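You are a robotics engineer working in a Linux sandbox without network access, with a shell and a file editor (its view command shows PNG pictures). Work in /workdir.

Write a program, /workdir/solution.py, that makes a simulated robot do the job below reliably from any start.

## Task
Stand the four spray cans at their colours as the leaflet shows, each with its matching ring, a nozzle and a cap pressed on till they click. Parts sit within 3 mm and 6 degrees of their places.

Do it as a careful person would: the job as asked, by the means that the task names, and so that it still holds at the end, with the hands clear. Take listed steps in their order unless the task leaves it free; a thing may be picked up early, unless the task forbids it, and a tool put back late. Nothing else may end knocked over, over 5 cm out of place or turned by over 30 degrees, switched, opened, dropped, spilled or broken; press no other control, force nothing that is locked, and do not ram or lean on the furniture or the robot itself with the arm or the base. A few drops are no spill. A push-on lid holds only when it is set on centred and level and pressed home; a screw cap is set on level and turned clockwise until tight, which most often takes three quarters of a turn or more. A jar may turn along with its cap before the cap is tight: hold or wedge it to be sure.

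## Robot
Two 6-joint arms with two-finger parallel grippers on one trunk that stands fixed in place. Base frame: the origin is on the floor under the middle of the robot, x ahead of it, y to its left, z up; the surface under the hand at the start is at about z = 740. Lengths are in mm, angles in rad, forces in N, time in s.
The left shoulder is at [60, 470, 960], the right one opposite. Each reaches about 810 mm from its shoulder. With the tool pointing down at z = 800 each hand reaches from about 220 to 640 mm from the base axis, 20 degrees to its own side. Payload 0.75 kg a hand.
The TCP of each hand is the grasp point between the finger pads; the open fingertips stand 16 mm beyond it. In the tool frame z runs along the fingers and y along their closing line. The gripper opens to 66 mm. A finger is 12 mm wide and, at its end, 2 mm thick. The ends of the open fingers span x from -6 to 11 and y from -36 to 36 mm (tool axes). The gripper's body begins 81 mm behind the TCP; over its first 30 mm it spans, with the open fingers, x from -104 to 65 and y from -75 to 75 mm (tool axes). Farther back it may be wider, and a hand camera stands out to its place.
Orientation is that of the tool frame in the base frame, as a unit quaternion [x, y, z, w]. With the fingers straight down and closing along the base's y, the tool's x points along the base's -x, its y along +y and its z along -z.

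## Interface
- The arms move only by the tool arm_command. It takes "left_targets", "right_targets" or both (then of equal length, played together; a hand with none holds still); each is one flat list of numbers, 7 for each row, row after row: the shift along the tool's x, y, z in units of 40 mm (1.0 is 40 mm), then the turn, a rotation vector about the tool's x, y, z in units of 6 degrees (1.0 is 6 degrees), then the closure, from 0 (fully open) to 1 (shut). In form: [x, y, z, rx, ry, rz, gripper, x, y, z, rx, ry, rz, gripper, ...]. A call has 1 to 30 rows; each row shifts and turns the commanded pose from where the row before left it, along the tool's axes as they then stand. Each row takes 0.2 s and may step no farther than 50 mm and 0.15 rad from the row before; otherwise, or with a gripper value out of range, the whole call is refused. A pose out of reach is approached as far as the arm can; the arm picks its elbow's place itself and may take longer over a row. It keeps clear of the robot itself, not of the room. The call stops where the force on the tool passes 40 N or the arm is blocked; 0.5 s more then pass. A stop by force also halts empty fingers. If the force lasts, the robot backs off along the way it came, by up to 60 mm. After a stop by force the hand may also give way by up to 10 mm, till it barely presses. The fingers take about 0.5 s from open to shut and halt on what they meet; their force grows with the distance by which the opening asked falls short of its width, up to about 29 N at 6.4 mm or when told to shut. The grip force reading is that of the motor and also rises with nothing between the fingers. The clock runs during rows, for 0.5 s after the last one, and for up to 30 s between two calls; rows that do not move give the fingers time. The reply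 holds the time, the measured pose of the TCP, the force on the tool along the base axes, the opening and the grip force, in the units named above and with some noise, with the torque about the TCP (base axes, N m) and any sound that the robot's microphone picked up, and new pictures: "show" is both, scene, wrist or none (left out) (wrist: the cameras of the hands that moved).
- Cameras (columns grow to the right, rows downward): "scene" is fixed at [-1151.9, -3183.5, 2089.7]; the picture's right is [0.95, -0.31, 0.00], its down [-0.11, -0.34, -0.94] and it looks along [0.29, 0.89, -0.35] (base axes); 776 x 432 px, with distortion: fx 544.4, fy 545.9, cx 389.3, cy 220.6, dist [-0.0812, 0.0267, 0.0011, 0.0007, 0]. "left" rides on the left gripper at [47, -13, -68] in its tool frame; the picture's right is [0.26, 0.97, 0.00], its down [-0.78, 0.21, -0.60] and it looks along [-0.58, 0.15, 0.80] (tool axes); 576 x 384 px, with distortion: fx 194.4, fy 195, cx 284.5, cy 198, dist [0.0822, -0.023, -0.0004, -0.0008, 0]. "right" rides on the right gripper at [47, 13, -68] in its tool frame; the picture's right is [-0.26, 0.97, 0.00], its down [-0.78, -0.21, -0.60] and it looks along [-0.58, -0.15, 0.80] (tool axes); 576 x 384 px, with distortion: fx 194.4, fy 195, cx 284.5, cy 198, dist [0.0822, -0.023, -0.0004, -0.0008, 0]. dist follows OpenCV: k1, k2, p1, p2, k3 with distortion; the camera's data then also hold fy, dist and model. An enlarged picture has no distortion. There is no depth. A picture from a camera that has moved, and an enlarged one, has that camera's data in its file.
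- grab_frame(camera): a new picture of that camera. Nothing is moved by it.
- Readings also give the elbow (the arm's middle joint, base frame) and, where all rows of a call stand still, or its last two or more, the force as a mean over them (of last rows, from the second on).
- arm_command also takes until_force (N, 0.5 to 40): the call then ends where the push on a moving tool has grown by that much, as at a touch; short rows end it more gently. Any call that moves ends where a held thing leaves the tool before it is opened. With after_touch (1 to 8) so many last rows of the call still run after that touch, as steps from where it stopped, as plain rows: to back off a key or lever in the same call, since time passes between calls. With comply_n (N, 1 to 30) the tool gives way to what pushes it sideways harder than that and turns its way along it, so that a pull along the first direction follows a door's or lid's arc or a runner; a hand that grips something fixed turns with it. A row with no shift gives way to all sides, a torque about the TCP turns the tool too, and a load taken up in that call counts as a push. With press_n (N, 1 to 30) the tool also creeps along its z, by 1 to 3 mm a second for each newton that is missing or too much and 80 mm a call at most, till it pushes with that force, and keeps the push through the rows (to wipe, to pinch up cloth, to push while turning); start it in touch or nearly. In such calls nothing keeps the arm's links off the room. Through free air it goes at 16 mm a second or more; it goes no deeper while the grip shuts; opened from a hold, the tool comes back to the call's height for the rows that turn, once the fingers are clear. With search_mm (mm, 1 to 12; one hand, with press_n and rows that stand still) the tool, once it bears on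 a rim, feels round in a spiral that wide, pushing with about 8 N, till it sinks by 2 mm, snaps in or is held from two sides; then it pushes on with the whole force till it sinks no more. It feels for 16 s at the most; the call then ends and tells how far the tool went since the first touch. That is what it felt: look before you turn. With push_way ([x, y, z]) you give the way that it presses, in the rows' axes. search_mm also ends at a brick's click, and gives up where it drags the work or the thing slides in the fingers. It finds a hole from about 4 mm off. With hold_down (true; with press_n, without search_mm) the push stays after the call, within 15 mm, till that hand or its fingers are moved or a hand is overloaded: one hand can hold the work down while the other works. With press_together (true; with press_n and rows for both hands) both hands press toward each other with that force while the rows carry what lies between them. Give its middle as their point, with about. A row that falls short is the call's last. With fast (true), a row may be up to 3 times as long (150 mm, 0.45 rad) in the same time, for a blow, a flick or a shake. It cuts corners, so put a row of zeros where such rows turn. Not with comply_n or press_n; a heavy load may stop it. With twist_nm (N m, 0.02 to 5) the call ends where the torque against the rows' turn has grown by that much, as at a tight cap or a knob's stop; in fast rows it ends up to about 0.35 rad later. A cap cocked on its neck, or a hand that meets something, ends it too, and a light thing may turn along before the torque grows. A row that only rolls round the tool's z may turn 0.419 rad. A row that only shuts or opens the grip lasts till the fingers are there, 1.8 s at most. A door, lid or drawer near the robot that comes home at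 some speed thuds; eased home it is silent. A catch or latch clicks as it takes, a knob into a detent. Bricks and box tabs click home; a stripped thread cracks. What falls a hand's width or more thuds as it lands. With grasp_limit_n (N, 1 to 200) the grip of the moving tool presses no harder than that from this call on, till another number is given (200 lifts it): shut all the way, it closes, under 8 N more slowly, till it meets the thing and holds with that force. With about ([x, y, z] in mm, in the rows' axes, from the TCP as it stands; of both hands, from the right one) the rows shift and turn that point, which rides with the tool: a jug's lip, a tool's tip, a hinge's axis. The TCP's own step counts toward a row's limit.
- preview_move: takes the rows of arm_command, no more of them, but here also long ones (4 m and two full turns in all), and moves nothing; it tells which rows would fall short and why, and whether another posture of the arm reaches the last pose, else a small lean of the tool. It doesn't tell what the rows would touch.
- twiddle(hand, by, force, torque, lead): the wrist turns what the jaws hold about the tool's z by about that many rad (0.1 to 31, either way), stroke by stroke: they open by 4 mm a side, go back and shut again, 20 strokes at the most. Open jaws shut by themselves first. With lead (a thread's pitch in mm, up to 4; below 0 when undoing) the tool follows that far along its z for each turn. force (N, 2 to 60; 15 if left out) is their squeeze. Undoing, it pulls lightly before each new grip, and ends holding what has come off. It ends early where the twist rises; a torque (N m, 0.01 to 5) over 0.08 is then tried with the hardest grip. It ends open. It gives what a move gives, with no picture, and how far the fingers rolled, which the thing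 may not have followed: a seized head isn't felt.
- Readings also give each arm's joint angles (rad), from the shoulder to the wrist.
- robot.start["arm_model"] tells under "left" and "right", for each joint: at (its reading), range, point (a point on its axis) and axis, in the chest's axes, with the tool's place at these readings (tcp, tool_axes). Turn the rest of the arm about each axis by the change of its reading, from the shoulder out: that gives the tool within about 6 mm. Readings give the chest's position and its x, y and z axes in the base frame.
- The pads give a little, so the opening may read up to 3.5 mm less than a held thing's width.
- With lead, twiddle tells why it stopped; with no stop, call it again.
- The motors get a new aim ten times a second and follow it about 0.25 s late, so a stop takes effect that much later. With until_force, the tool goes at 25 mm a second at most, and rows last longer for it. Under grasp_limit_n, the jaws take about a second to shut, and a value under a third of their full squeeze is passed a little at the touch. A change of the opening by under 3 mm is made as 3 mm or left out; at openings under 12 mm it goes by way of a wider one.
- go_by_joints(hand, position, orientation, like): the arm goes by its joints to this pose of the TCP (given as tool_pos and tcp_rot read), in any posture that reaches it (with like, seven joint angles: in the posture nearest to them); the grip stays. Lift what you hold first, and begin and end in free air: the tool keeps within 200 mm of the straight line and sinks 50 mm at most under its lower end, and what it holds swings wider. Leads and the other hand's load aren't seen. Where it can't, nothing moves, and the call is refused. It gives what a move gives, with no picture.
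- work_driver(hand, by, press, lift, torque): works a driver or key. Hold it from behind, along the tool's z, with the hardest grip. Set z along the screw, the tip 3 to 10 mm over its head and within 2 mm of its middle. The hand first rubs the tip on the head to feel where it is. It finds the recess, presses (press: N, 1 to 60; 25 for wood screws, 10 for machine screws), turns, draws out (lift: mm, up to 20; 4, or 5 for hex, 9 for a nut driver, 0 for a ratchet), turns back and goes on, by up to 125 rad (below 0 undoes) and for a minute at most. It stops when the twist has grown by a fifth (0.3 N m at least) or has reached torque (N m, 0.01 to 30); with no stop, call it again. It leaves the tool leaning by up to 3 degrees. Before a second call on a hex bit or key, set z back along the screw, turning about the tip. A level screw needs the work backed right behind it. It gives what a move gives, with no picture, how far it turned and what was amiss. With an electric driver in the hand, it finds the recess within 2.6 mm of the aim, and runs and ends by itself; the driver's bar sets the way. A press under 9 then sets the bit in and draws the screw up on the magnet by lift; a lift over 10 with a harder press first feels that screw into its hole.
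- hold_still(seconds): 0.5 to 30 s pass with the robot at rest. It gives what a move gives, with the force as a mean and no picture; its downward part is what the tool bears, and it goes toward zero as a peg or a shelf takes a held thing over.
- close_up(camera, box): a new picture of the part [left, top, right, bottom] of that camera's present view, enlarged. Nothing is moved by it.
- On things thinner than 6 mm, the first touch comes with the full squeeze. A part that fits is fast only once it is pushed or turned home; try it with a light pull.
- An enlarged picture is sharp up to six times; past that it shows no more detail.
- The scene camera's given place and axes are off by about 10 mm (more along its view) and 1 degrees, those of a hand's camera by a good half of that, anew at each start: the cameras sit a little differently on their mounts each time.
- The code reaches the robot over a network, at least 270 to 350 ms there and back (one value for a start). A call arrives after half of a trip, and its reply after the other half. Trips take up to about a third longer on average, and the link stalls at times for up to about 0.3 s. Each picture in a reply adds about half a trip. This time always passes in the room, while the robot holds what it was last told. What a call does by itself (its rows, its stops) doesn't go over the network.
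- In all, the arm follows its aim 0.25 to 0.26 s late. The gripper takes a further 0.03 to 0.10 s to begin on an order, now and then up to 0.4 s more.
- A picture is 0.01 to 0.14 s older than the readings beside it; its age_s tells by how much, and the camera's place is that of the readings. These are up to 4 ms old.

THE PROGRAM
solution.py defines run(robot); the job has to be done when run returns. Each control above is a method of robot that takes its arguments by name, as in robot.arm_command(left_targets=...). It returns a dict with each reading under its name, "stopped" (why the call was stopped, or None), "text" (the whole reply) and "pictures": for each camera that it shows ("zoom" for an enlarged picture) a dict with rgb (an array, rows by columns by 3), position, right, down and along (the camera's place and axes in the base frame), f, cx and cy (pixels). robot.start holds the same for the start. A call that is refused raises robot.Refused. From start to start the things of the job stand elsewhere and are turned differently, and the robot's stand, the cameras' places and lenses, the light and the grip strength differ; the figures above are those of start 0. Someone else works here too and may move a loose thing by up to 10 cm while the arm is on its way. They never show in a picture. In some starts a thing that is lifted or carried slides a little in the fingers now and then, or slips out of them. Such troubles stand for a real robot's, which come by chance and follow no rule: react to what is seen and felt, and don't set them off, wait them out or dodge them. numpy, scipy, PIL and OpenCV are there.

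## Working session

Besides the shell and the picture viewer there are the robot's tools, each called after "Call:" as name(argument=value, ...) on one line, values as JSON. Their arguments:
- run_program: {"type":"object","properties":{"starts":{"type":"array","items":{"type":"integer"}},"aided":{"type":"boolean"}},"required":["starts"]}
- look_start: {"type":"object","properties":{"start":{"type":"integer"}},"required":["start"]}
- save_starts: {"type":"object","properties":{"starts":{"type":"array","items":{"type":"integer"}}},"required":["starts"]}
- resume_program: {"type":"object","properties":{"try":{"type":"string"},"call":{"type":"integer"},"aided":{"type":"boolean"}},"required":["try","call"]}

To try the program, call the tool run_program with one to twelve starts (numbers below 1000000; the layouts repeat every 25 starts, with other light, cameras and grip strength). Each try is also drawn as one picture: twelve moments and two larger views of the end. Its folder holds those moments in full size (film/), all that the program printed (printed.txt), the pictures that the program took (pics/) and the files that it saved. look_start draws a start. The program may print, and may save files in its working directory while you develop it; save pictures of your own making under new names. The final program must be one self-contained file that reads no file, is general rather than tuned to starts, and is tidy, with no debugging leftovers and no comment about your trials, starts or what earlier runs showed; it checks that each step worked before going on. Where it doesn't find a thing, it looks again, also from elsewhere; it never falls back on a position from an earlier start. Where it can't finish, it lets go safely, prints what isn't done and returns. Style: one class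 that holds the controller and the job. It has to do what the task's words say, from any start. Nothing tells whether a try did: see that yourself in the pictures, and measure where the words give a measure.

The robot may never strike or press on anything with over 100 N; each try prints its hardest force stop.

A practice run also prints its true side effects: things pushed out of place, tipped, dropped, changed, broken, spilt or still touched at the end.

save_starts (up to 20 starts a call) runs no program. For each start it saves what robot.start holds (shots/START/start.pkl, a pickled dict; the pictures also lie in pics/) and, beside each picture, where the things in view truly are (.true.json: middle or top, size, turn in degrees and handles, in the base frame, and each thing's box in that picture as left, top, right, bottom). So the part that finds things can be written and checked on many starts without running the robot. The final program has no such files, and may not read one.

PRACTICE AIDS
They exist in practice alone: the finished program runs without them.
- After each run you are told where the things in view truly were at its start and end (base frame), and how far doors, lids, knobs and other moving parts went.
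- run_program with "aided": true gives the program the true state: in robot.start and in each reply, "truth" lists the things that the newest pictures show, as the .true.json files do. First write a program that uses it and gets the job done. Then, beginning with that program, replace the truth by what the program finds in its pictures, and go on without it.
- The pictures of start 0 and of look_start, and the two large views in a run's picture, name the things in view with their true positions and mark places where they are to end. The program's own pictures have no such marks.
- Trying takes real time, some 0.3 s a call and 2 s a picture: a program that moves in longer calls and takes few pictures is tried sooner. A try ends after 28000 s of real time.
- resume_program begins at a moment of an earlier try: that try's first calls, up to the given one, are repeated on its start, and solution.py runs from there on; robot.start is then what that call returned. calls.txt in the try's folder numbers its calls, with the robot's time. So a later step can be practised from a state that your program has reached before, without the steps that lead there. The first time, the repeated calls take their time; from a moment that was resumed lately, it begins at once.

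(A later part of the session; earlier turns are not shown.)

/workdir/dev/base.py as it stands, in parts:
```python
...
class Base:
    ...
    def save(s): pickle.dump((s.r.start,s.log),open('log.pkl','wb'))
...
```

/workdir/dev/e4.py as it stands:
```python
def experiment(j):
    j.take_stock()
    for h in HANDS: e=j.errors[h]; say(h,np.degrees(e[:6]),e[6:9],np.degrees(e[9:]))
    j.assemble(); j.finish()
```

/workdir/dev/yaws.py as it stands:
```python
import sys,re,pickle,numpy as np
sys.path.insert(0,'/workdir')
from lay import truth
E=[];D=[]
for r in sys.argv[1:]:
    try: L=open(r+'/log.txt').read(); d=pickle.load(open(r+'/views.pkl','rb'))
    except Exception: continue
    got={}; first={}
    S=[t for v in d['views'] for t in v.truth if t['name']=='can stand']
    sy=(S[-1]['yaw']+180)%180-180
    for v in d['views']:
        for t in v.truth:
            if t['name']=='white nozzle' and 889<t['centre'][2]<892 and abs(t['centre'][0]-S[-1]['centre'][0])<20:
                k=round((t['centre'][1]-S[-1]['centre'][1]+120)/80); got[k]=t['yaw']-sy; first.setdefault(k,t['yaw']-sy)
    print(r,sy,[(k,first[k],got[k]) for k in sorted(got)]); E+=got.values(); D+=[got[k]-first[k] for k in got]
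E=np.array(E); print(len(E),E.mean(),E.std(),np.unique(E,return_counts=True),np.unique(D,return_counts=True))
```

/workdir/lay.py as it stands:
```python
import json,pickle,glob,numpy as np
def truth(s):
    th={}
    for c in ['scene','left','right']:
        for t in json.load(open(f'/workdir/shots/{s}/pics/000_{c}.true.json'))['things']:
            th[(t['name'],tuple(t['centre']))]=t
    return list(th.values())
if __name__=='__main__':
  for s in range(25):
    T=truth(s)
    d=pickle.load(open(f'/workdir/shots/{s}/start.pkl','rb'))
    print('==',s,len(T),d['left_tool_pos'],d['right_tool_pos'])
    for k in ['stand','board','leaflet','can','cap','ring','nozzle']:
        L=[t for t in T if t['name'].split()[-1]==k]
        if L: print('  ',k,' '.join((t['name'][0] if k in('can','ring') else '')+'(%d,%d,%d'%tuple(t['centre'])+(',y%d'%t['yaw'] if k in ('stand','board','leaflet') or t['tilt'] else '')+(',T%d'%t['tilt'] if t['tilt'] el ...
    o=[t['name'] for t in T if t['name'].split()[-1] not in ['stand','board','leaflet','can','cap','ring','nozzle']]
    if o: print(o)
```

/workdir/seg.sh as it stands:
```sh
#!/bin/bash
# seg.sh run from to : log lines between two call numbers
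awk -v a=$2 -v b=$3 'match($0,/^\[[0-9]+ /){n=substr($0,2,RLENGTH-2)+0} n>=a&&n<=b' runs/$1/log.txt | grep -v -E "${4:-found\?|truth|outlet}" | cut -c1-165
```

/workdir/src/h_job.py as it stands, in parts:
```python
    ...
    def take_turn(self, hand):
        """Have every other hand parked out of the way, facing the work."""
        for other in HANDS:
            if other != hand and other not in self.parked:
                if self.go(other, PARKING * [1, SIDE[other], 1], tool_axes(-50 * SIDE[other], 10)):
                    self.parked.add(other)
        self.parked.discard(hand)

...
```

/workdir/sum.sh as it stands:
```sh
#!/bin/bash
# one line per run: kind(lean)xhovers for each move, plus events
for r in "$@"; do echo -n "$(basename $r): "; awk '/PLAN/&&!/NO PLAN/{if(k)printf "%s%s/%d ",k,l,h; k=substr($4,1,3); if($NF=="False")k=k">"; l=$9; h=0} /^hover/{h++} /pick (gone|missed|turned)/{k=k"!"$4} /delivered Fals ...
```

Call:
run_program(starts=[54,55,56,57,58,59,61,62], aided=true)

```text
start 54: the program ran to its end; ended at 1614 s after 845 calls; force stops 0; side effects: none; picture: runs/031_start54/film.png
truly, at the start (base frame, mm): can stand middle [443.0, 100.0, 764.0], turned -91.0 degrees; red spray can middle [376.0, 345.0, 813.0], turned -91.0 degrees; yellow spray can middle [412.0, 441.0, 813.0], turned -114.0 degrees; green spray can middle [510.0, 330.0, 813.0], turned 170.0 degrees; blue spray can middle [299.0, 388.0, 813.0], turned -110.0 degrees; red colour ring middle [338.0, 60.0, 754.0], turned -91.0 degrees; white nozzle middle [262.0, 192.0, 755.0], turned -91.0 degrees; black safety cap middle [297.0, -180.0, 763.0], turned -36.0 degrees; yellow colour ring middle [309.0, 243.0, 754.0], turned -85.0 degrees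; white nozzle middle [262.0, 132.0, 755.0], turned -91.0 degrees; black safety cap middle [370.0, -224.0, 763.0], turned -91.0 degrees; green colour ring middle [332.0, -41.0, 754.0], turned -74.0 degrees; white nozzle middle [261.0, 72.0, 755.0], turned -91.0 degrees; black safety cap middle [433.0, -128.0, 763.0], turned -127.0 degrees; blue colour ring middle [324.0, 140.0, 754.0], turned -55.0 degrees; white nozzle middle [260.0, 12.0, 755.0], turned -91.0 degrees
truly, at the end (base frame, mm): can stand middle [444.0, 100.0, 764.0], turned -91.0 degrees; red spray can middle [455.0, 219.0, 823.0], turned -121.0 degrees; yellow spray can middle [454.0, 139.0, 823.0], turned 113.0 degrees; green spray can middle [454.0, 59.0, 823.0], turned 140.0 degrees; blue spray can middle [453.0, -21.0, 823.0], turned -91.0 degrees; red colour ring middle [455.0, 219.0, 870.0], turned -61.0 degrees; black safety cap middle [454.0, 59.0, 890.0], turned -97.0 degrees; yellow colour ring middle [454.0, 139.0, 870.0], turned -85.0 degrees; black safety cap middle [454.0, 139.0, 890.0], turned -53.0 degrees; green colour ring middle [454.0, 59.0, 870.0], turned -65.0 degrees; black safety cap middle [453.0, -21.0, 890.0], turned -87.0 degrees; blue colour ring middle [453.0, -21.0, 870.0], turned 20.0 degrees; black safety cap middle [455.0, 219.0, 890.0], turned 165.0 degrees
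All four cans are complete.
stacks {'red': 4, 'yellow': 4, 'green': 4, 'blue': 4} cpu 145

start 55: the program ran to its end; ended at 1541 s after 772 calls; force stops 0; side effects: none; picture: runs/031_start55/film.png
truly, at the start (base frame, mm): can stand middle [541.0, -49.0, 764.0], turned -92.0 degrees; red spray can middle [512.0, 182.0, 813.0], turned 154.0 degrees; yellow spray can middle [561.0, 325.0, 813.0], turned 55.0 degrees; green spray can middle [593.0, 157.0, 813.0], turned 96.0 degrees; blue spray can middle [433.0, 238.0, 813.0], turned 164.0 degrees; red colour ring middle [434.0, -86.0, 754.0], turned -92.0 degrees; white nozzle middle [362.0, 47.0, 755.0], turned -92.0 degrees; black safety cap middle [395.0, -240.0, 763.0], turned -102.0 degrees; yellow colour ring middle [425.0, 126.0, 754.0], turned 75.0 degrees; white nozzle middle [376.0, -8.0, 755.0], turned 46.0 degrees; black safety cap middle [481.0, -401.0, 763.0], turned -106.0 degrees; green colour ring middle [432.0, -169.0, 754.0], turned -92.0 degrees; white nozzle middle [358.0, -73.0, 755.0], turned -92.0 degrees; black safety cap middle [575.0, -264.0, 763.0], turned -32.0 degrees; blue colour ring middle [437.0, -3.0, 754.0], turned -92.0 degrees; white nozzle middle [356.0, -133.0, 755.0], turned -92.0 degrees
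truly, at the end (base frame, mm): can stand middle [541.0, -48.0, 764.0], turned -92.0 degrees; red spray can middle [555.0, 72.0, 823.0], turned 73.0 degrees; yellow spray can middle [553.0, -9.0, 823.0], turned 94.0 degrees; green spray can middle [550.0, -89.0, 823.0], turned 103.0 degrees; blue spray can middle [547.0, -168.0, 823.0], turned 142.0 degrees; red colour ring middle [555.0, 72.0, 870.0], turned -72.0 degrees; black safety cap middle [555.0, 72.0, 890.0], turned -91.0 degrees; yellow colour ring middle [553.0, -9.0, 870.0], turned 164.0 degrees; black safety cap middle [548.0, -168.0, 890.0], turned -129.0 degrees; green colour ring middle [550.0, -89.0, 870.0], turned -129.0 degrees; black safety cap middle [553.0, -9.0, 890.0], turned -94.0 degrees; blue colour ring middle [547.0, -168.0, 870.0], turned -110.0 degrees; white nozzle middle [548.0, -168.0, 890.0], turned -91.0 degrees; black safety cap middle [550.0, -89.0, 890.0], turned 130.0 degrees
All four cans are complete.
stacks {'red': 4, 'yellow': 4, 'green': 4, 'blue': 4} cpu 157

start 56: the program ran to its end; ended at 1628 s after 817 calls; force stops 0; side effects: none; picture: runs/031_start56/film.png
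truly, at the start (base frame, mm): can stand middle [440.0, 50.0, 764.0], turned -90.0 degrees; red spray can middle [304.0, 248.0, 813.0], turned 104.0 degrees; yellow spray can middle [449.0, 540.0, 766.0], turned -1.0 degrees; green spray can middle [453.0, 262.0, 813.0], turned -172.0 degrees; blue spray can middle [349.0, 428.0, 813.0], turned -150.0 degrees; red colour ring middle [335.0, 9.0, 754.0], turned -90.0 degrees; black safety cap middle [293.0, -225.0, 763.0], turned 23.0 degrees; yellow colour ring middle [335.0, 175.0, 754.0], turned -90.0 degrees; black safety cap middle [405.0, -271.0, 763.0], turned -136.0 degrees; green colour ring middle [324.0, -67.0, 754.0], turned -36.0 degrees; black safety cap middle [433.0, -169.0, 763.0], turned 110.0 degrees; blue colour ring middle [335.0, 92.0, 754.0], turned -90.0 degrees; white nozzle middle [258.0, -40.0, 755.0], turned -90.0 degrees; black safety cap middle [440.0, -356.0, 759.0], turned -21.0 degrees; custom can board middle [370.0, 50.0, 744.0], turned -90.0 degrees; custom can leaflet middle [664.0, 70.0, 873.0], turned -89.0 degrees
truly, at the end (base frame, mm): can stand middle [440.0, 50.0, 764.0], turned -90.0 degrees; red spray can middle [450.0, 169.0, 823.0], turned 95.0 degrees; yellow spray can middle [449.0, 90.0, 823.0], turned -171.0 degrees; green spray can middle [450.0, 10.0, 823.0], turned 138.0 degrees; blue spray can middle [450.0, -71.0, 823.0], turned -180.0 degrees; red colour ring middle [450.0, 169.0, 870.0], turned -69.0 degrees; white nozzle middle [450.0, 169.0, 890.0], turned -90.0 degrees; black safety cap middle [449.0, 90.0, 890.0], turned -7.0 degrees; yellow colour ring middle [449.0, 90.0, 870.0], turned -118.0 degrees; black safety cap middle [450.0, -71.0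, 890.0], turned -76.0 degrees; green colour ring middle [450.0, 10.0, 870.0], turned -26.0 degrees; black safety cap middle [450.0, 10.0, 890.0], turned 80.0 degrees; blue colour ring middle [450.0, -71.0, 870.0], turned -100.0 degrees; black safety cap middle [450.0, 169.0, 890.0], turned 154.0 degrees
All four cans are complete.
stacks {'red': 4, 'yellow': 4, 'green': 4, 'blue': 4} cpu 252

start 57: the program ran to its end; ended at 1521 s after 770 calls; force stops 0; side effects: none; picture: runs/031_start57/film.png
truly, at the start (base frame, mm): can stand middle [599.0, 39.0, 764.0], turned -90.0 degrees; red spray can middle [470.0, 249.0, 813.0], turned -97.0 degrees; yellow spray can middle [534.0, 474.0, 805.0], turned -40.0 degrees; green spray can middle [600.0, 270.0, 813.0], turned -37.0 degrees; blue spray can middle [452.0, 383.0, 813.0], turned -2.0 degrees; red colour ring middle [494.0, -2.0, 754.0], turned -90.0 degrees; white nozzle middle [418.0, 130.0, 755.0], turned -90.0 degrees; black safety cap middle [501.0, -232.0, 763.0], turned -73.0 degrees; yellow colour ring middle [495.0, 164.0, 754.0], turned -90.0 degrees; white nozzle middle [418.0, 70.0, 755.0], turned -90.0 degrees; black safety cap middle [559.0, -302.0, 763.0], turned 99.0 degrees; green colour ring middle [469.0, -128.0, 754.0], turned 50.0 degrees; white nozzle middle [419.0, 33.0, 755.0], turned -78.0 degrees; black safety cap middle [652.0, -178.0, 763.0], turned -108.0 degrees; blue colour ring middle [495.0, 81.0, 754.0], turned -90.0 degrees; white nozzle middle [417.0, -50.0, 755.0], turned -90.0 degrees
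truly, at the end (base frame, mm): can stand middle [599.0, 39.0, 764.0], turned -90.0 degrees; red spray can middle [610.0, 159.0, 823.0], turned -146.0 degrees; yellow spray can middle [609.0, 79.0, 823.0], turned -28.0 degrees; green spray can middle [609.0, -1.0, 823.0], turned 33.0 degrees; blue spray can middle [609.0, -81.0, 823.0], turned 157.0 degrees; red colour ring middle [610.0, 159.0, 870.0], turned -70.0 degrees; white nozzle middle [610.0, 159.0, 890.0], turned -90.0 degrees; black safety cap middle [609.0, -81.0, 890.0], turned 28.0 degrees; yellow colour ring middle [609.0, 79.0, 870.0], turned -158.0 degrees; black safety cap middle [609.0, 79.0, 890.0], turned 98.0 degrees; green colour ring middle [609.0, -1.0, 870.0], turned 129.0 degrees; black safety cap middle [609.0, -1.0, 890.0], turned -117.0 degrees; blue colour ring middle [609.0, -81.0, 870.0], turned -110.0 degrees; black safety cap middle [610.0, 159.0, 890.0], turned -23.0 degrees
All four cans are complete.
stacks {'red': 4, 'yellow': 4, 'green': 4, 'blue': 4} cpu 157

start 58: the program ran to its end; ended at 1495 s after 730 calls; force stops 0; side effects: none; picture: runs/031_start58/film.png
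truly, at the start (base frame, mm): can stand middle [540.0, -50.0, 764.0], turned -90.0 degrees; red spray can middle [470.0, 195.0, 813.0], turned -90.0 degrees; yellow spray can middle [569.0, 430.0, 766.0], turned -175.0 degrees; green spray can middle [603.0, 199.0, 813.0], turned 98.0 degrees; blue spray can middle [461.0, 447.0, 766.0], turned -2.0 degrees; red colour ring middle [435.0, -91.0, 754.0], turned -90.0 degrees; white nozzle middle [377.0, 15.0, 755.0], turned 164.0 degrees; black safety cap middle [487.0, -287.0, 763.0], turned 30.0 degrees; yellow colour ring middle [392.0, 147.0, 754.0], turned -40.0 degrees; white nozzle middle [358.0, -20.0, 755.0], turned -90.0 degrees; black safety cap middle [476.0, -354.0, 763.0], turned 44.0 degrees; green colour ring middle [431.0, -196.0, 754.0], turned -135.0 degrees; white nozzle middle [358.0, -80.0, 755.0], turned -90.0 degrees; black safety cap middle [624.0, -290.0, 763.0], turned -95.0 degrees; blue colour ring middle [435.0, -8.0, 754.0], turned -90.0 degrees; white nozzle middle [358.0, -140.0, 755.0], turned -90.0 degrees
truly, at the end (base frame, mm): can stand middle [539.0, -50.0, 764.0], turned -90.0 degrees; red spray can middle [550.0, 70.0, 823.0], turned -130.0 degrees; yellow spray can middle [549.0, -11.0, 823.0], turned 22.0 degrees; green spray can middle [549.0, -90.0, 823.0], turned 37.0 degrees; blue spray can middle [550.0, -170.0, 823.0], turned -132.0 degrees; red colour ring middle [550.0, 70.0, 870.0], turned -69.0 degrees; black safety cap middle [549.0, -11.0, 890.0], turned 120.0 degrees; yellow colour ring middle [549.0, -11.0, 870.0], turned -129.0 degrees; black safety cap middle [549.0, -90.0, 890.0], turned 16.0 degrees; green colour ring middle [549.0, -90.0, 870.0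], turned -175.0 degrees; black safety cap middle [550.0, 70.0, 890.0], turned -75.0 degrees; blue colour ring middle [550.0, -170.0, 870.0], turned -108.0 degrees; white nozzle middle [550.0, -170.0, 890.0], turned -89.0 degrees; black safety cap middle [550.0, -170.0, 890.0], turned -145.0 degrees
All four cans are complete.
stacks {'red': 4, 'yellow': 4, 'green': 4, 'blue': 4} cpu 324

start 59: the program ran to its end; ended at 1456 s after 741 calls; force stops 0; side effects: none; picture: runs/031_start59/film.png
truly, at the start (base frame, mm): can stand middle [490.0, -50.0, 764.0], turned -90.0 degrees; red spray can middle [324.0, 155.0, 813.0], turned -115.0 degrees; yellow spray can middle [457.0, 272.0, 813.0], turned -97.0 degrees; green spray can middle [511.0, 165.0, 813.0], turned 120.0 degrees; blue spray can middle [326.0, 236.0, 813.0], turned 70.0 degrees; red colour ring middle [385.0, -91.0, 754.0], turned -90.0 degrees; white nozzle middle [308.0, 40.0, 755.0], turned -90.0 degrees; black safety cap middle [433.0, -293.0, 763.0], turned 52.0 degrees; yellow colour ring middle [385.0, 75.0, 754.0], turned -90.0 degrees; white nozzle middle [308.0, -20.0, 755.0], turned -90.0 degrees; black safety cap middle [455.0, -398.0, 763.0], turned -42.0 degrees; green colour ring middle [332.0, -253.0, 754.0], turned 151.0 degrees; white nozzle middle [308.0, -80.0, 755.0], turned -90.0 degrees; black safety cap middle [542.0, -295.0, 763.0], turned -118.0 degrees; blue colour ring middle [385.0, -8.0, 754.0], turned -90.0 degrees; white nozzle middle [308.0, -140.0, 755.0], turned -90.0 degrees
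truly, at the end (base frame, mm): can stand middle [490.0, -50.0, 764.0], turned -90.0 degrees; red spray can middle [500.0, 69.0, 823.0], turned 146.0 degrees; yellow spray can middle [500.0, -11.0, 823.0], turned -66.0 degrees; green spray can middle [499.0, -91.0, 823.0], turned 69.0 degrees; blue spray can middle [500.0, -170.0, 823.0], turned 38.0 degrees; yellow colour ring middle [500.0, -11.0, 870.0], turned 177.0 degrees; black safety cap middle [499.0, -91.0, 890.0], turned -64.0 degrees; green colour ring middle [499.0, -91.0, 870.0], turned -152.0 degrees; black safety cap middle [500.0, -11.0, 890.0], turned -147.0 degrees; blue colour ring middle [500.0, -170.0, 870.0], turned -108.0 degrees; white nozzle middle [500.0, -170.0, 890.0], turned -90.0 degrees; black safety cap middle [500.0, -170.0, 890.0], turned -45.0 degrees
All four cans are complete.
stacks {'red': 4, 'yellow': 4, 'green': 4, 'blue': 4} cpu 133

start 61: the program ran to its end; ended at 1449 s after 749 calls; force stops 0; side effects: none; picture: runs/031_start61/film.png
truly, at the start (base frame, mm): can stand middle [532.0, -57.0, 764.0], turned -91.0 degrees; red spray can middle [347.0, 163.0, 813.0], turned 66.0 degrees; yellow spray can middle [481.0, 276.0, 813.0], turned 108.0 degrees; green spray can middle [526.0, 170.0, 813.0], turned 172.0 degrees; blue spray can middle [343.0, 434.0, 766.0], turned 180.0 degrees; red colour ring middle [385.0, -91.0, 754.0], turned -90.0 degrees; white nozzle middle [308.0, 40.0, 755.0], turned -90.0 degrees; black safety cap middle [371.0, -319.0, 763.0], turned -80.0 degrees; yellow colour ring middle [385.0, 75.0, 754.0], turned -90.0 degrees; white nozzle middle [318.0, -15.0, 755.0], turned 29.0 degrees; black safety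 cap middle [420.0, -375.0, 763.0], turned -90.0 degrees; green colour ring middle [366.0, -210.0, 754.0], turned -62.0 degrees; white nozzle middle [316.0, -90.0, 755.0], turned -57.0 degrees; black safety cap middle [568.0, -292.0, 763.0], turned -19.0 degrees; blue colour ring middle [408.0, -6.0, 754.0], turned 95.0 degrees; white nozzle middle [308.0, -140.0, 755.0], turned -90.0 degrees
truly, at the end (base frame, mm): can stand middle [531.0, -57.0, 764.0], turned -91.0 degrees; red spray can middle [543.0, 63.0, 823.0], turned 36.0 degrees; yellow spray can middle [541.0, -18.0, 823.0], turned 167.0 degrees; green spray can middle [540.0, -98.0, 823.0], turned 140.0 degrees; blue spray can middle [539.0, -177.0, 823.0], turned -45.0 degrees; red colour ring middle [543.0, 63.0, 870.0], turned -89.0 degrees; white nozzle middle [543.0, 62.0, 891.0], turned -93.0 degrees; black safety cap middle [543.0, 63.0, 890.0], turned -61.0 degrees; yellow colour ring middle [541.0, -18.0, 870.0], turned -129.0 degrees; white nozzle middle [541.0, -18.0, 890.0], turned -90.0 degrees; black safety cap middle [540.0, -98.0, 890.0], turned -141.0 degrees; green colour ring middle [540.0, -98.0, 870.0], turned -3.0 degrees; white nozzle middle [540.0, -98.0, 890.0], turned -90.0 degrees; black safety cap middle [541.0, -18.0, 890.0], turned -50.0 degrees; blue colour ring middle [539.0, -177.0, 870.0], turned 75.0 degrees; white nozzle middle [539.0, -177.0, 890.0], turned -90.0 degrees
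All four cans are complete.
stacks {'red': 4, 'yellow': 4, 'green': 4, 'blue': 4} cpu 127

start 62: the program ran to its end; ended at 1392 s after 709 calls; force stops 0; side effects: none; picture: runs/031_start62/film.png
truly, at the start (base frame, mm): can stand middle [490.0, 0.0, 764.0], turned -90.0 degrees; red spray can middle [382.0, 216.0, 813.0], turned -59.0 degrees; yellow spray can middle [491.0, 288.0, 813.0], turned 99.0 degrees; green spray can middle [571.0, 262.0, 813.0], turned 63.0 degrees; blue spray can middle [362.0, 365.0, 813.0], turned 17.0 degrees; red colour ring middle [368.0, -73.0, 754.0], turned -70.0 degrees; white nozzle middle [308.0, 90.0, 755.0], turned -90.0 degrees; black safety cap middle [472.0, -216.0, 763.0], turned 18.0 degrees; yellow colour ring middle [385.0, 125.0, 754.0], turned -90.0 degrees; white nozzle middle [308.0, 30.0, 755.0], turned -90.0 degrees; black safety cap middle [420.0, -325.0, 763.0], turned -90.0 degrees; green colour ring middle [350.0, -184.0, 754.0], turned 36.0 degrees; white nozzle middle [308.0, -30.0, 755.0], turned -90.0 degrees; black safety cap middle [542.0, -225.0, 763.0], turned -54.0 degrees; blue colour ring middle [385.0, 42.0, 754.0], turned -90.0 degrees; white nozzle middle [308.0, -90.0, 755.0], turned -90.0 degrees
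truly, at the end (base frame, mm): can stand middle [490.0, 0.0, 764.0], turned -90.0 degrees; red spray can middle [500.0, 120.0, 823.0], turned -74.0 degrees; yellow spray can middle [499.0, 39.0, 823.0], turned 60.0 degrees; green spray can middle [499.0, -41.0, 823.0], turned 102.0 degrees; blue spray can middle [499.0, -120.0, 823.0], turned -14.0 degrees; red colour ring middle [500.0, 120.0, 870.0], turned -51.0 degrees; white nozzle middle [500.0, 120.0, 890.0], turned -91.0 degrees; black safety cap middle [499.0, -41.0, 890.0], turned -11.0 degrees; yellow colour ring middle [499.0, 39.0, 870.0], turned -118.0 degrees; black safety cap middle [499.0, -120.0, 890.0], turned -32.0 degrees; green colour ring middle [499.0, -41.0, 870.0], turned 76.0 degrees; black safety cap middle [499.0, 39.0, 890.0], turned -73.0 degrees; blue colour ring middle [499.0, -120.0, 870.0], turned -111.0 degrees; black safety cap middle [500.0, 120.0, 890.0], turned -125.0 degrees
All four cans are complete.
stacks {'red': 4, 'yellow': 4, 'green': 4, 'blue': 4} cpu 116
```

```bash
cd /workdir; ./sum.sh runs/031_*; python3 dev/yaws.py runs/031_*; python3 - <<'E'
from PIL import Image; import glob
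F=sorted(glob.glob('/workdir/runs/031_*/film.png'))
im=Image.new('RGB',(1240,800))
for i,f in enumerate(F[:4]): im.paste(Image.open(f).crop((660,600,1280,1000)),((i%2)*620,(i//2)*400))
im.save('/tmp/ends.png')
E
```

```text
031_start54: can32/1 can15/1 can!STOP!FAIL5/0 can5/1 can5/1 rin32/1 rin15/1 rin5/1 rin5/1 noz>5/0 noz25/1 noz>5/0 noz15/1 noz>5/0 noz5/1 noz>5/0 noz5/1 cap25/1 cap44/1 cap>5/0 cap5/1 cap>5/0 cap5/1
031_start55: can44/1 can38/1 can>32/0 can38/1 can>5/0 can38/1 rin44/1 rin38/1 rin32/1 rin25/1 noz>15/0 noz44/1 noz32/1 noz!gone32/0 noz32/1 noz15/1 cap44/1 cap>5/0 cap38/1 cap32/1 cap25/1
031_start56: can25/2 can>25/0 can15/1 can!gone50/0 can70/1 can5/1 rin25/1 rin25/1 rin15/1 rin5/1 noz>5/0 noz25/1 noz>5/0 noz15/1 noz!turned5/0 noz15/1 noz>5/0 noz5/1 cap32/1 cap15/1 cap44/1 cap>5/0 cap5/1
031_start57: can62/1 can>38/0 can44/2 can38/1 can32/1 rin50/1 rin44/1 rin38/1 rin32/1 noz50/1 noz!gone44/0 noz44/1 noz50/1 noz32/1 cap50/1 cap44/1 cap>5/0 cap44/1 cap>15/0 cap32/1
031_start58: can50/1 can32/1 can>25/0 can32/1 can>50/0 can32/1 rin44/1 rin38/1 rin32/1 rin25/1 noz44/1 noz32/1 noz32/1 noz15/1 cap44/1 cap>25/0 cap32/1 cap32/1 cap25/1
031_start59: can38/1 can25/1 can>15/0 can32/1 can>5/0 can32/1 rin!gone32/0 rin38/1 rin32/1 rin25/1 rin15/1 noz32/1 noz25/1 noz25/1 noz5/1 cap38/1 cap50/1 cap25/1 cap15/1
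031_start61: can50/1 can32/3 can>15/0 can38/1 can>50/0 can38/1 rin38/1 rin38/1 rin!FAIL25/1 rin32/1 rin15/1 noz44/1 noz32/1 noz25/1 noz15/1 cap44/1 cap>5/0 cap38/1 cap32/1 cap15/1
031_start62: can44/2 can25/1 can>5/0 can38/1 can15/3 rin25/1 rin25/1 rin25/1 rin25/1 noz25/1 noz25/1 noz15/1 noz15/1 cap32/1 cap44/1 cap15/1 cap>5/0 cap15/1
runs/031_start54 -91.0 [(0, 2.0, 2.0), (1, -1.0, -1.0), (2, 0.0, 0.0), (3, 0.0, 0.0)]
runs/031_start55 -92.0 [(0, 2.0, 2.0), (1, 3.0, 3.0), (2, 3.0, 3.0), (3, 0.0, 0.0)]
runs/031_start56 -90.0 [(0, 1.0, 1.0), (1, -1.0, -1.0), (2, 0.0, 0.0), (3, 0.0, 0.0)]
runs/031_start57 -90.0 [(0, 1.0, 1.0), (1, -2.0, -2.0), (2, 0.0, 0.0), (3, 0.0, 0.0)]
runs/031_start58 -90.0 [(0, 1.0, 1.0), (1, 0.0, 0.0), (2, -1.0, -1.0), (3, -1.0, -1.0)]
runs/031_start59 -90.0 [(0, 0.0, 0.0), (1, 1.0, 1.0), (2, -2.0, -2.0), (3, -2.0, -2.0)]
runs/031_start61 -91.0 [(0, 1.0, 1.0), (1, 1.0, 1.0), (2, 1.0, 1.0), (3, -2.0, -2.0)]
runs/031_start62 -90.0 [(0, 1.0, 1.0), (1, 2.0, 2.0), (2, -2.0, -2.0), (3, -1.0, -1.0)]
32 0.15625 1.394394469832694 (array([-2., -1.,  0.,  1.,  2.,  3.]), array([5, 5, 9, 8, 3, 2])) (array([0.]), array([32]))
```

View /tmp/ends.png

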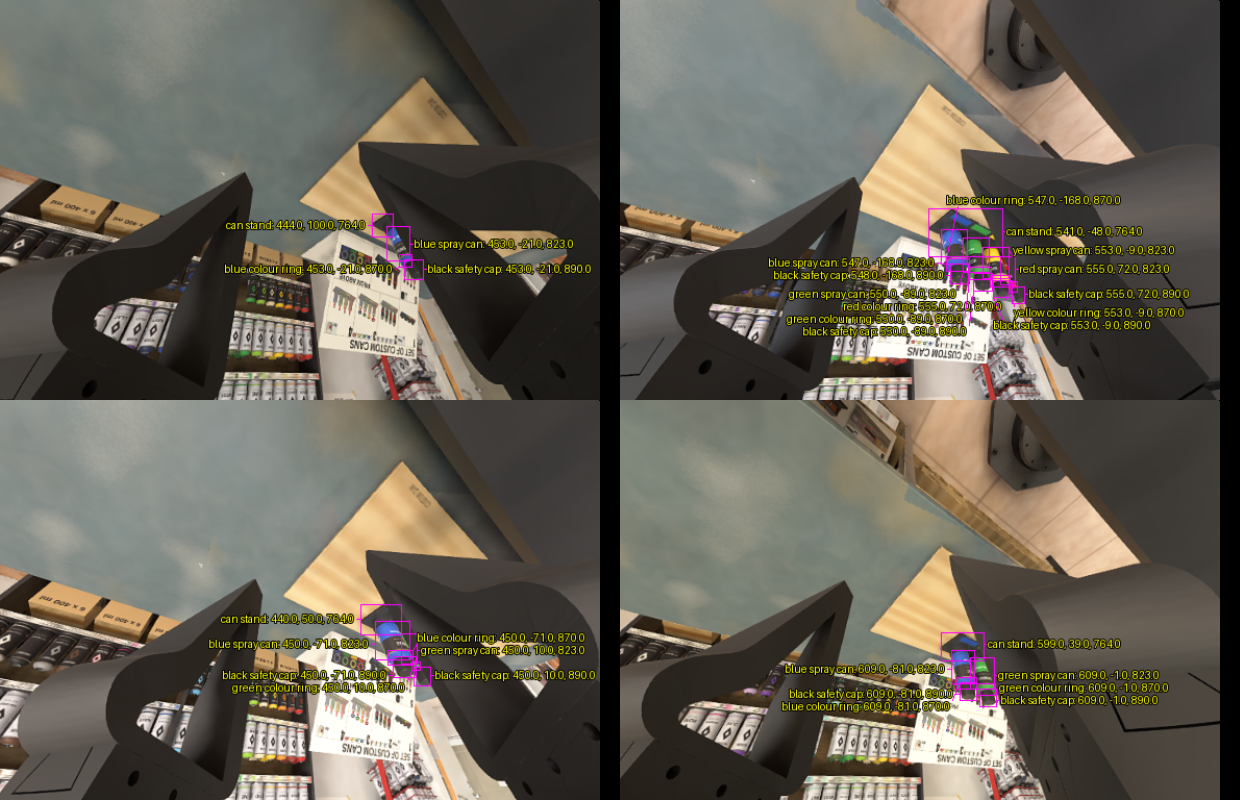

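```bash
cd /workdir; ./seg.sh 2>/dev/null; grep -n "STOPPED\|delivered False" runs/031_start54/log.txt runs/031_start61/log.txt | cut -c1-200; n=$(grep -n "delivered False" runs/031_start54/log.txt | head -1 | cut -d: -f1); sed -n "$((n-12)),$((n+8))p" runs/031_start54/log.txt | cut -c1-200; echo; n=$(grep -n "delivered False" runs/031_start61/log.txt | head -1 | cut -d: -f1); sed -n "$((n-28)),$((n+32))p" runs/031_start61/log.txt | cut -c1-200
```

```text
runs/031_start54/log.txt:74:   ! STOPPED 158 arm_command stopped in row 8 (left hand): the held thing left the tool; the commanded pose is now the measured one
runs/031_start54/log.txt:77:[159 t295] delivered False 
runs/031_start61/log.txt:204:[386 t748] delivered False 
[143 t262] locate can 0.63 [ 1.32 -0.02  1.57] [0. 0. 1.] v39
[143 t262] seated [ 1.32 -0.02  1.57] 
[143 t262] PLAN can yellow 0.05 left 80 5 0 0 [409.25 439.83 744.84] [449.43 137.95 753.12] [0. 0. 1.] True 
[147 t270] locate socket 0.89 [0.78 0.13 0.17] [0. 0. 1.] v40
[152 t278] locate can 0.68 [0.25 0.4  0.1 ] [0. 0. 1.] v41
[154 t284] at part [ 0.03 -0.17 -1.89] 
[155 t286] gripped 50.9 
[156 t288] pick held 
   ! 158 arm_command ['stopped in row 8 (left hand): the held thing left the tool; the commanded pose is now the measured one']
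   ! STOPPED 158 arm_command stopped in row 8 (left hand): the held thing left the tool; the commanded pose is now the measured one
   ! NOT HOLDING 158 left 0.0 [454.   347.21 882.27]
   ! NOT HOLDING 159 left 0.0 [454.   347.21 882.37]
[159 t295] delivered False 
   truth yellow spray can [441.0, 389.0, 813.0] tilt 0 yaw -127.0
   truth yellow colour ring [309.0, 243.0, 754.0] tilt 0 yaw -86.0
[225 t379] stand [0.44, -0.0, 0.45] 
[225 t379] found? ring red 0.6 [333.57  58.62 745.4 ] [0. 0. 1.] 
[225 t379] found? ring yellow 0.63 [304.77 241.91 746.21] [0. 0. 1.] 
[225 t379] found? ring green 0.59 [327.46 -42.35 744.61] [0. 0. 1.] 
[225 t379] found? ring blue 0.59 [319.55 138.73 745.08] [0. 0. 1.] 
[225 t379] found? can red 0.53 [373.11 344.26 744.62] [0. 0. 1.] 

  lower 336 t653.3 l [-0.33  0.61  0.83] [ 0.05 -0.06 -0.05] F [-2.8, 2.9, 2.1] w 49.4 33.1
  press 12 337 t654.7 l [-0.13  0.28 -0.03] [ 0.15 -0.1  -0.02] F [1.9, -2.0, 8.5] w 49.4 33.0
  press 20 338 t656.1 l [-0.21  0.39 -0.  ] [ 0.05 -0.06 -0.05] F [0.2, 0.9, 12.6] w 49.4 32.5
  press 27 339 t657.6 l [-0.01  0.59 -0.21] [ 0.05 -0.06 -0.05] F [4.8, -4.6, 17.5] w 49.4 32.9
   ! 340 arm_command ['heard: snap']
  press 32 340 t659.0 l [-0.3   1.19 -1.32] [ 0.23  0.1  -0.04] F [3.5, -1.4, 19.0] w 49.4 32.8
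[343 t664] delivered True 
   truth red spray can [544.0, 63.0, 823.0] tilt 0 yaw 36.0
   truth red colour ring [544.0, 63.0, 870.0] tilt 0 yaw -89.0
[343 t664] PLAN ring green 7.5 right 7.7 25 350 0 [ 374.42 -209.29  745.25] [550.42 -96.27 860.51] [0. 0. 1.] True 
[348 t673] locate ring 0.84 [0.05 0.03 0.15] [0. 0. 1.] v62
[355 t686] at part [-1.23 -0.78 -0.24] 
[356 t688] gripped 50.4 
[357 t691] pick held 
[369 t719] held ring 0.73 0.67 [-1.94  0.14 -0.83] [ 0.02 -0.02  1.  ] v63
[370 t719] target 0.71 [ 0.04 -0.26 -0.06] v64
hover 372 t724.5 r [-0.49  0.27 22.05] [-0.23  0.02 -0.13] F [1.6, 1.1, -0.1] w 50.2 32.8
  lower 373 t726.4 r [-1.15 -0.21 15.28] [ 0.1  -0.02  0.04] F [-4.6, -4.0, -1.7] w 50.2 32.1
  lower 374 t728.2 r [-0.64 -0.27  9.08] [-0.01 -0.06 -0.01] F [-4.2, -4.0, -0.2] w 50.2 33.1
  lower 375 t730.1 r [-1.62 -0.92  2.49] [0.02 0.07 0.1 ] F [-3.5, -1.1, -1.7] w 50.2 32.8
  press 12 376 t731.5 r [ 0.11 -0.35 -1.57] [ 0.09 -0.15  0.07] F [3.0, 2.0, 7.4] w 50.2 33.1
  press 20 377 t733.0 r [ 0.1  -0.64 -1.59] [-0.03 -0.22  0.19] F [3.6, 2.1, 11.8] w 50.2 32.0
  press 27 378 t734.4 r [ 0.   -0.55 -1.57] [-0.03 -0.22  0.19] F [-2.5, -2.0, 13.9] w 50.2 32.7
  press 32 379 t735.8 r [-0.1  -0.91 -2.02] [-0.16  0.03 -0.1 ] F [-1.8, -3.1, 16.9] w 50.2 31.8
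  press 37 380 t737.2 r [-0.2  -0.8  -2.22] [-0.07  0.18 -0.17] F [0.6, -0.8, 21.5] w 50.0 32.2
  press 42 381 t738.6 r [-0.43 -0.87 -2.36] [-0.1   0.36 -0.77] F [-2.5, -3.1, 22.3] w 50.0 32.0
  press 47 382 t740.1 r [-0.43 -0.77 -2.36] [-0.03  0.5  -0.74] F [0.0, -2.1, 27.8] w 50.0 31.9
  press 52 383 t741.5 r [-0.32 -0.77 -2.46] [ 0.07  0.53 -0.71] F [-2.2, -4.2, 30.8] w 50.0 32.2
[386 t748] delivered False 
   truth green spray can [540.0, -97.0, 823.0] tilt 0 yaw 141.0
   truth green colour ring [540.0, -97.0, 871.0] tilt 0 yaw -11.0
[387 t748] locate ring 0.8 [0.6  0.75 1.41] [ 0.01 -0.    1.  ] v65
[387 t748] PLAN ring green 6.45 right 7.7 32 340 0 [549.19 -97.32 861.9 ] [550.45 -96.53 860.46] [0. 0. 1.] True 
[390 t751] locate ring 0.76 [ 0.12 -0.06 -0.29] [ 0.01 -0.    1.  ] v66
[393 t757] at part [-0.85 -0.89 -0.84] 
[394 t759] gripped 50.0 
[395 t762] pick held 
[397 t764] held ring 0.72 0.66 [-1.17 -0.08  0.35] [-0.01 -0.    1.  ] v67
[398 t764] target 0.74 [-1.26 -0.82 -0.06] v68
hover 399 t767.7 r [-0.63 -0.24 24.58] [ 0.05  0.01 -0.11] F [-5.2, -4.8, -1.4] w 50.0 33.2
  lower 400 t769.5 r [ 0.1  -0.01 17.66] [ 0.05  0.01 -0.13] F [3.3, 2.0, 0.2] w 50.0 33.1
  lower 401 t771.5 r [-0.48 -0.34 10.74] [-0.09  0.08 -0.17] F [-1.6, -0.4, 0.1] w 50.0 33.3
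  lower 402 t773.4 r [-0.04 -0.56  2.06] [-0.    0.1  -0.17] F [-2.4, -2.3, -0.8] w 50.0 32.8
  press 12 403 t774.8 r [-0.18  0.08 -0.79] [ 0.03 -0.01 -0.2 ] F [-0.7, -0.7, 6.4] w 50.0 32.6
  press 20 404 t776.2 r [-0.3  -0.39 -0.81] [-0.14  0.06 -0.1 ] F [-2.6, -2.6, 11.1] w 50.0 33.1
  press 27 405 t777.7 r [-0.17 -1.12 -1.  ] [-0.1   0.17  0.03] F [2.6, 2.7, 15.7] w 50.0 33.5
  press 32 406 t779.1 r [-0.57 -1.01 -2.42] [-0.27  0.23  0.12] F [-0.2, -1.2, 18.2] w 49.6 32.1
   ! 407 arm_command ['heard: snap']
  press 37 407 t780.6 r [-0.18 -0.81 -3.22] [-0.24  0.25  0.02] F [0.8, -0.3, 21.9] w 49.6 31.7
[410 t786] delivered True 
   truth green spray can [541.0, -98.0, 823.0] tilt 0 yaw 140.0
   truth green colour ring [541.0, -98.0, 870.0] tilt 0 yaw -3.0
[410 t786] PLAN ring blue 5.37 right 7.7 15 50 0 [416.72  -5.39 746.3 ] [ 548.84 -176.25  860.57] [0. 0. 1.] True 
[415 t795] locate ring 0.84 [-0.4   0.21 -1.14] [0. 0. 1.] v69
[418 t802] at part [0.5  1.32 0.84] 
[419 t804] gripped 49.4 
[420 t806] pick held 
[433 t834] held ring 0.74 0.68 [-0.37 -0.19 -1.21] [-0.01  0.03  1.  ] v70
[434 t834] target 0.77 [-0.3  -0.53 -0.24] v71
hover 435 t837.6 r [ 0.42 -0.71 23.98] [-0.15 -0.02 -0.09] F [0.2, -0.4, 0.7] w 49.4 33.5
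  lower 436 t839.6 r [-1.16 -1.05 16.16] [-0.13  0.21  0.12] F [-1.4, -1.6, -0.8] w 49.4 33.1
```

```bash
cd /workdir; sed -i 's/tool_axes(-50 \* SIDE\[other\], 10)/tool_axes(-80 * SIDE[other], 15)/' src/h_job.py; grep -n "PARKING" src/h_job.py; ./mk.sh dev/e4.py
```

```text
8:                if self.go(other, PARKING * [1, SIDE[other], 1], tool_axes(-80 * SIDE[other], 15)):
```

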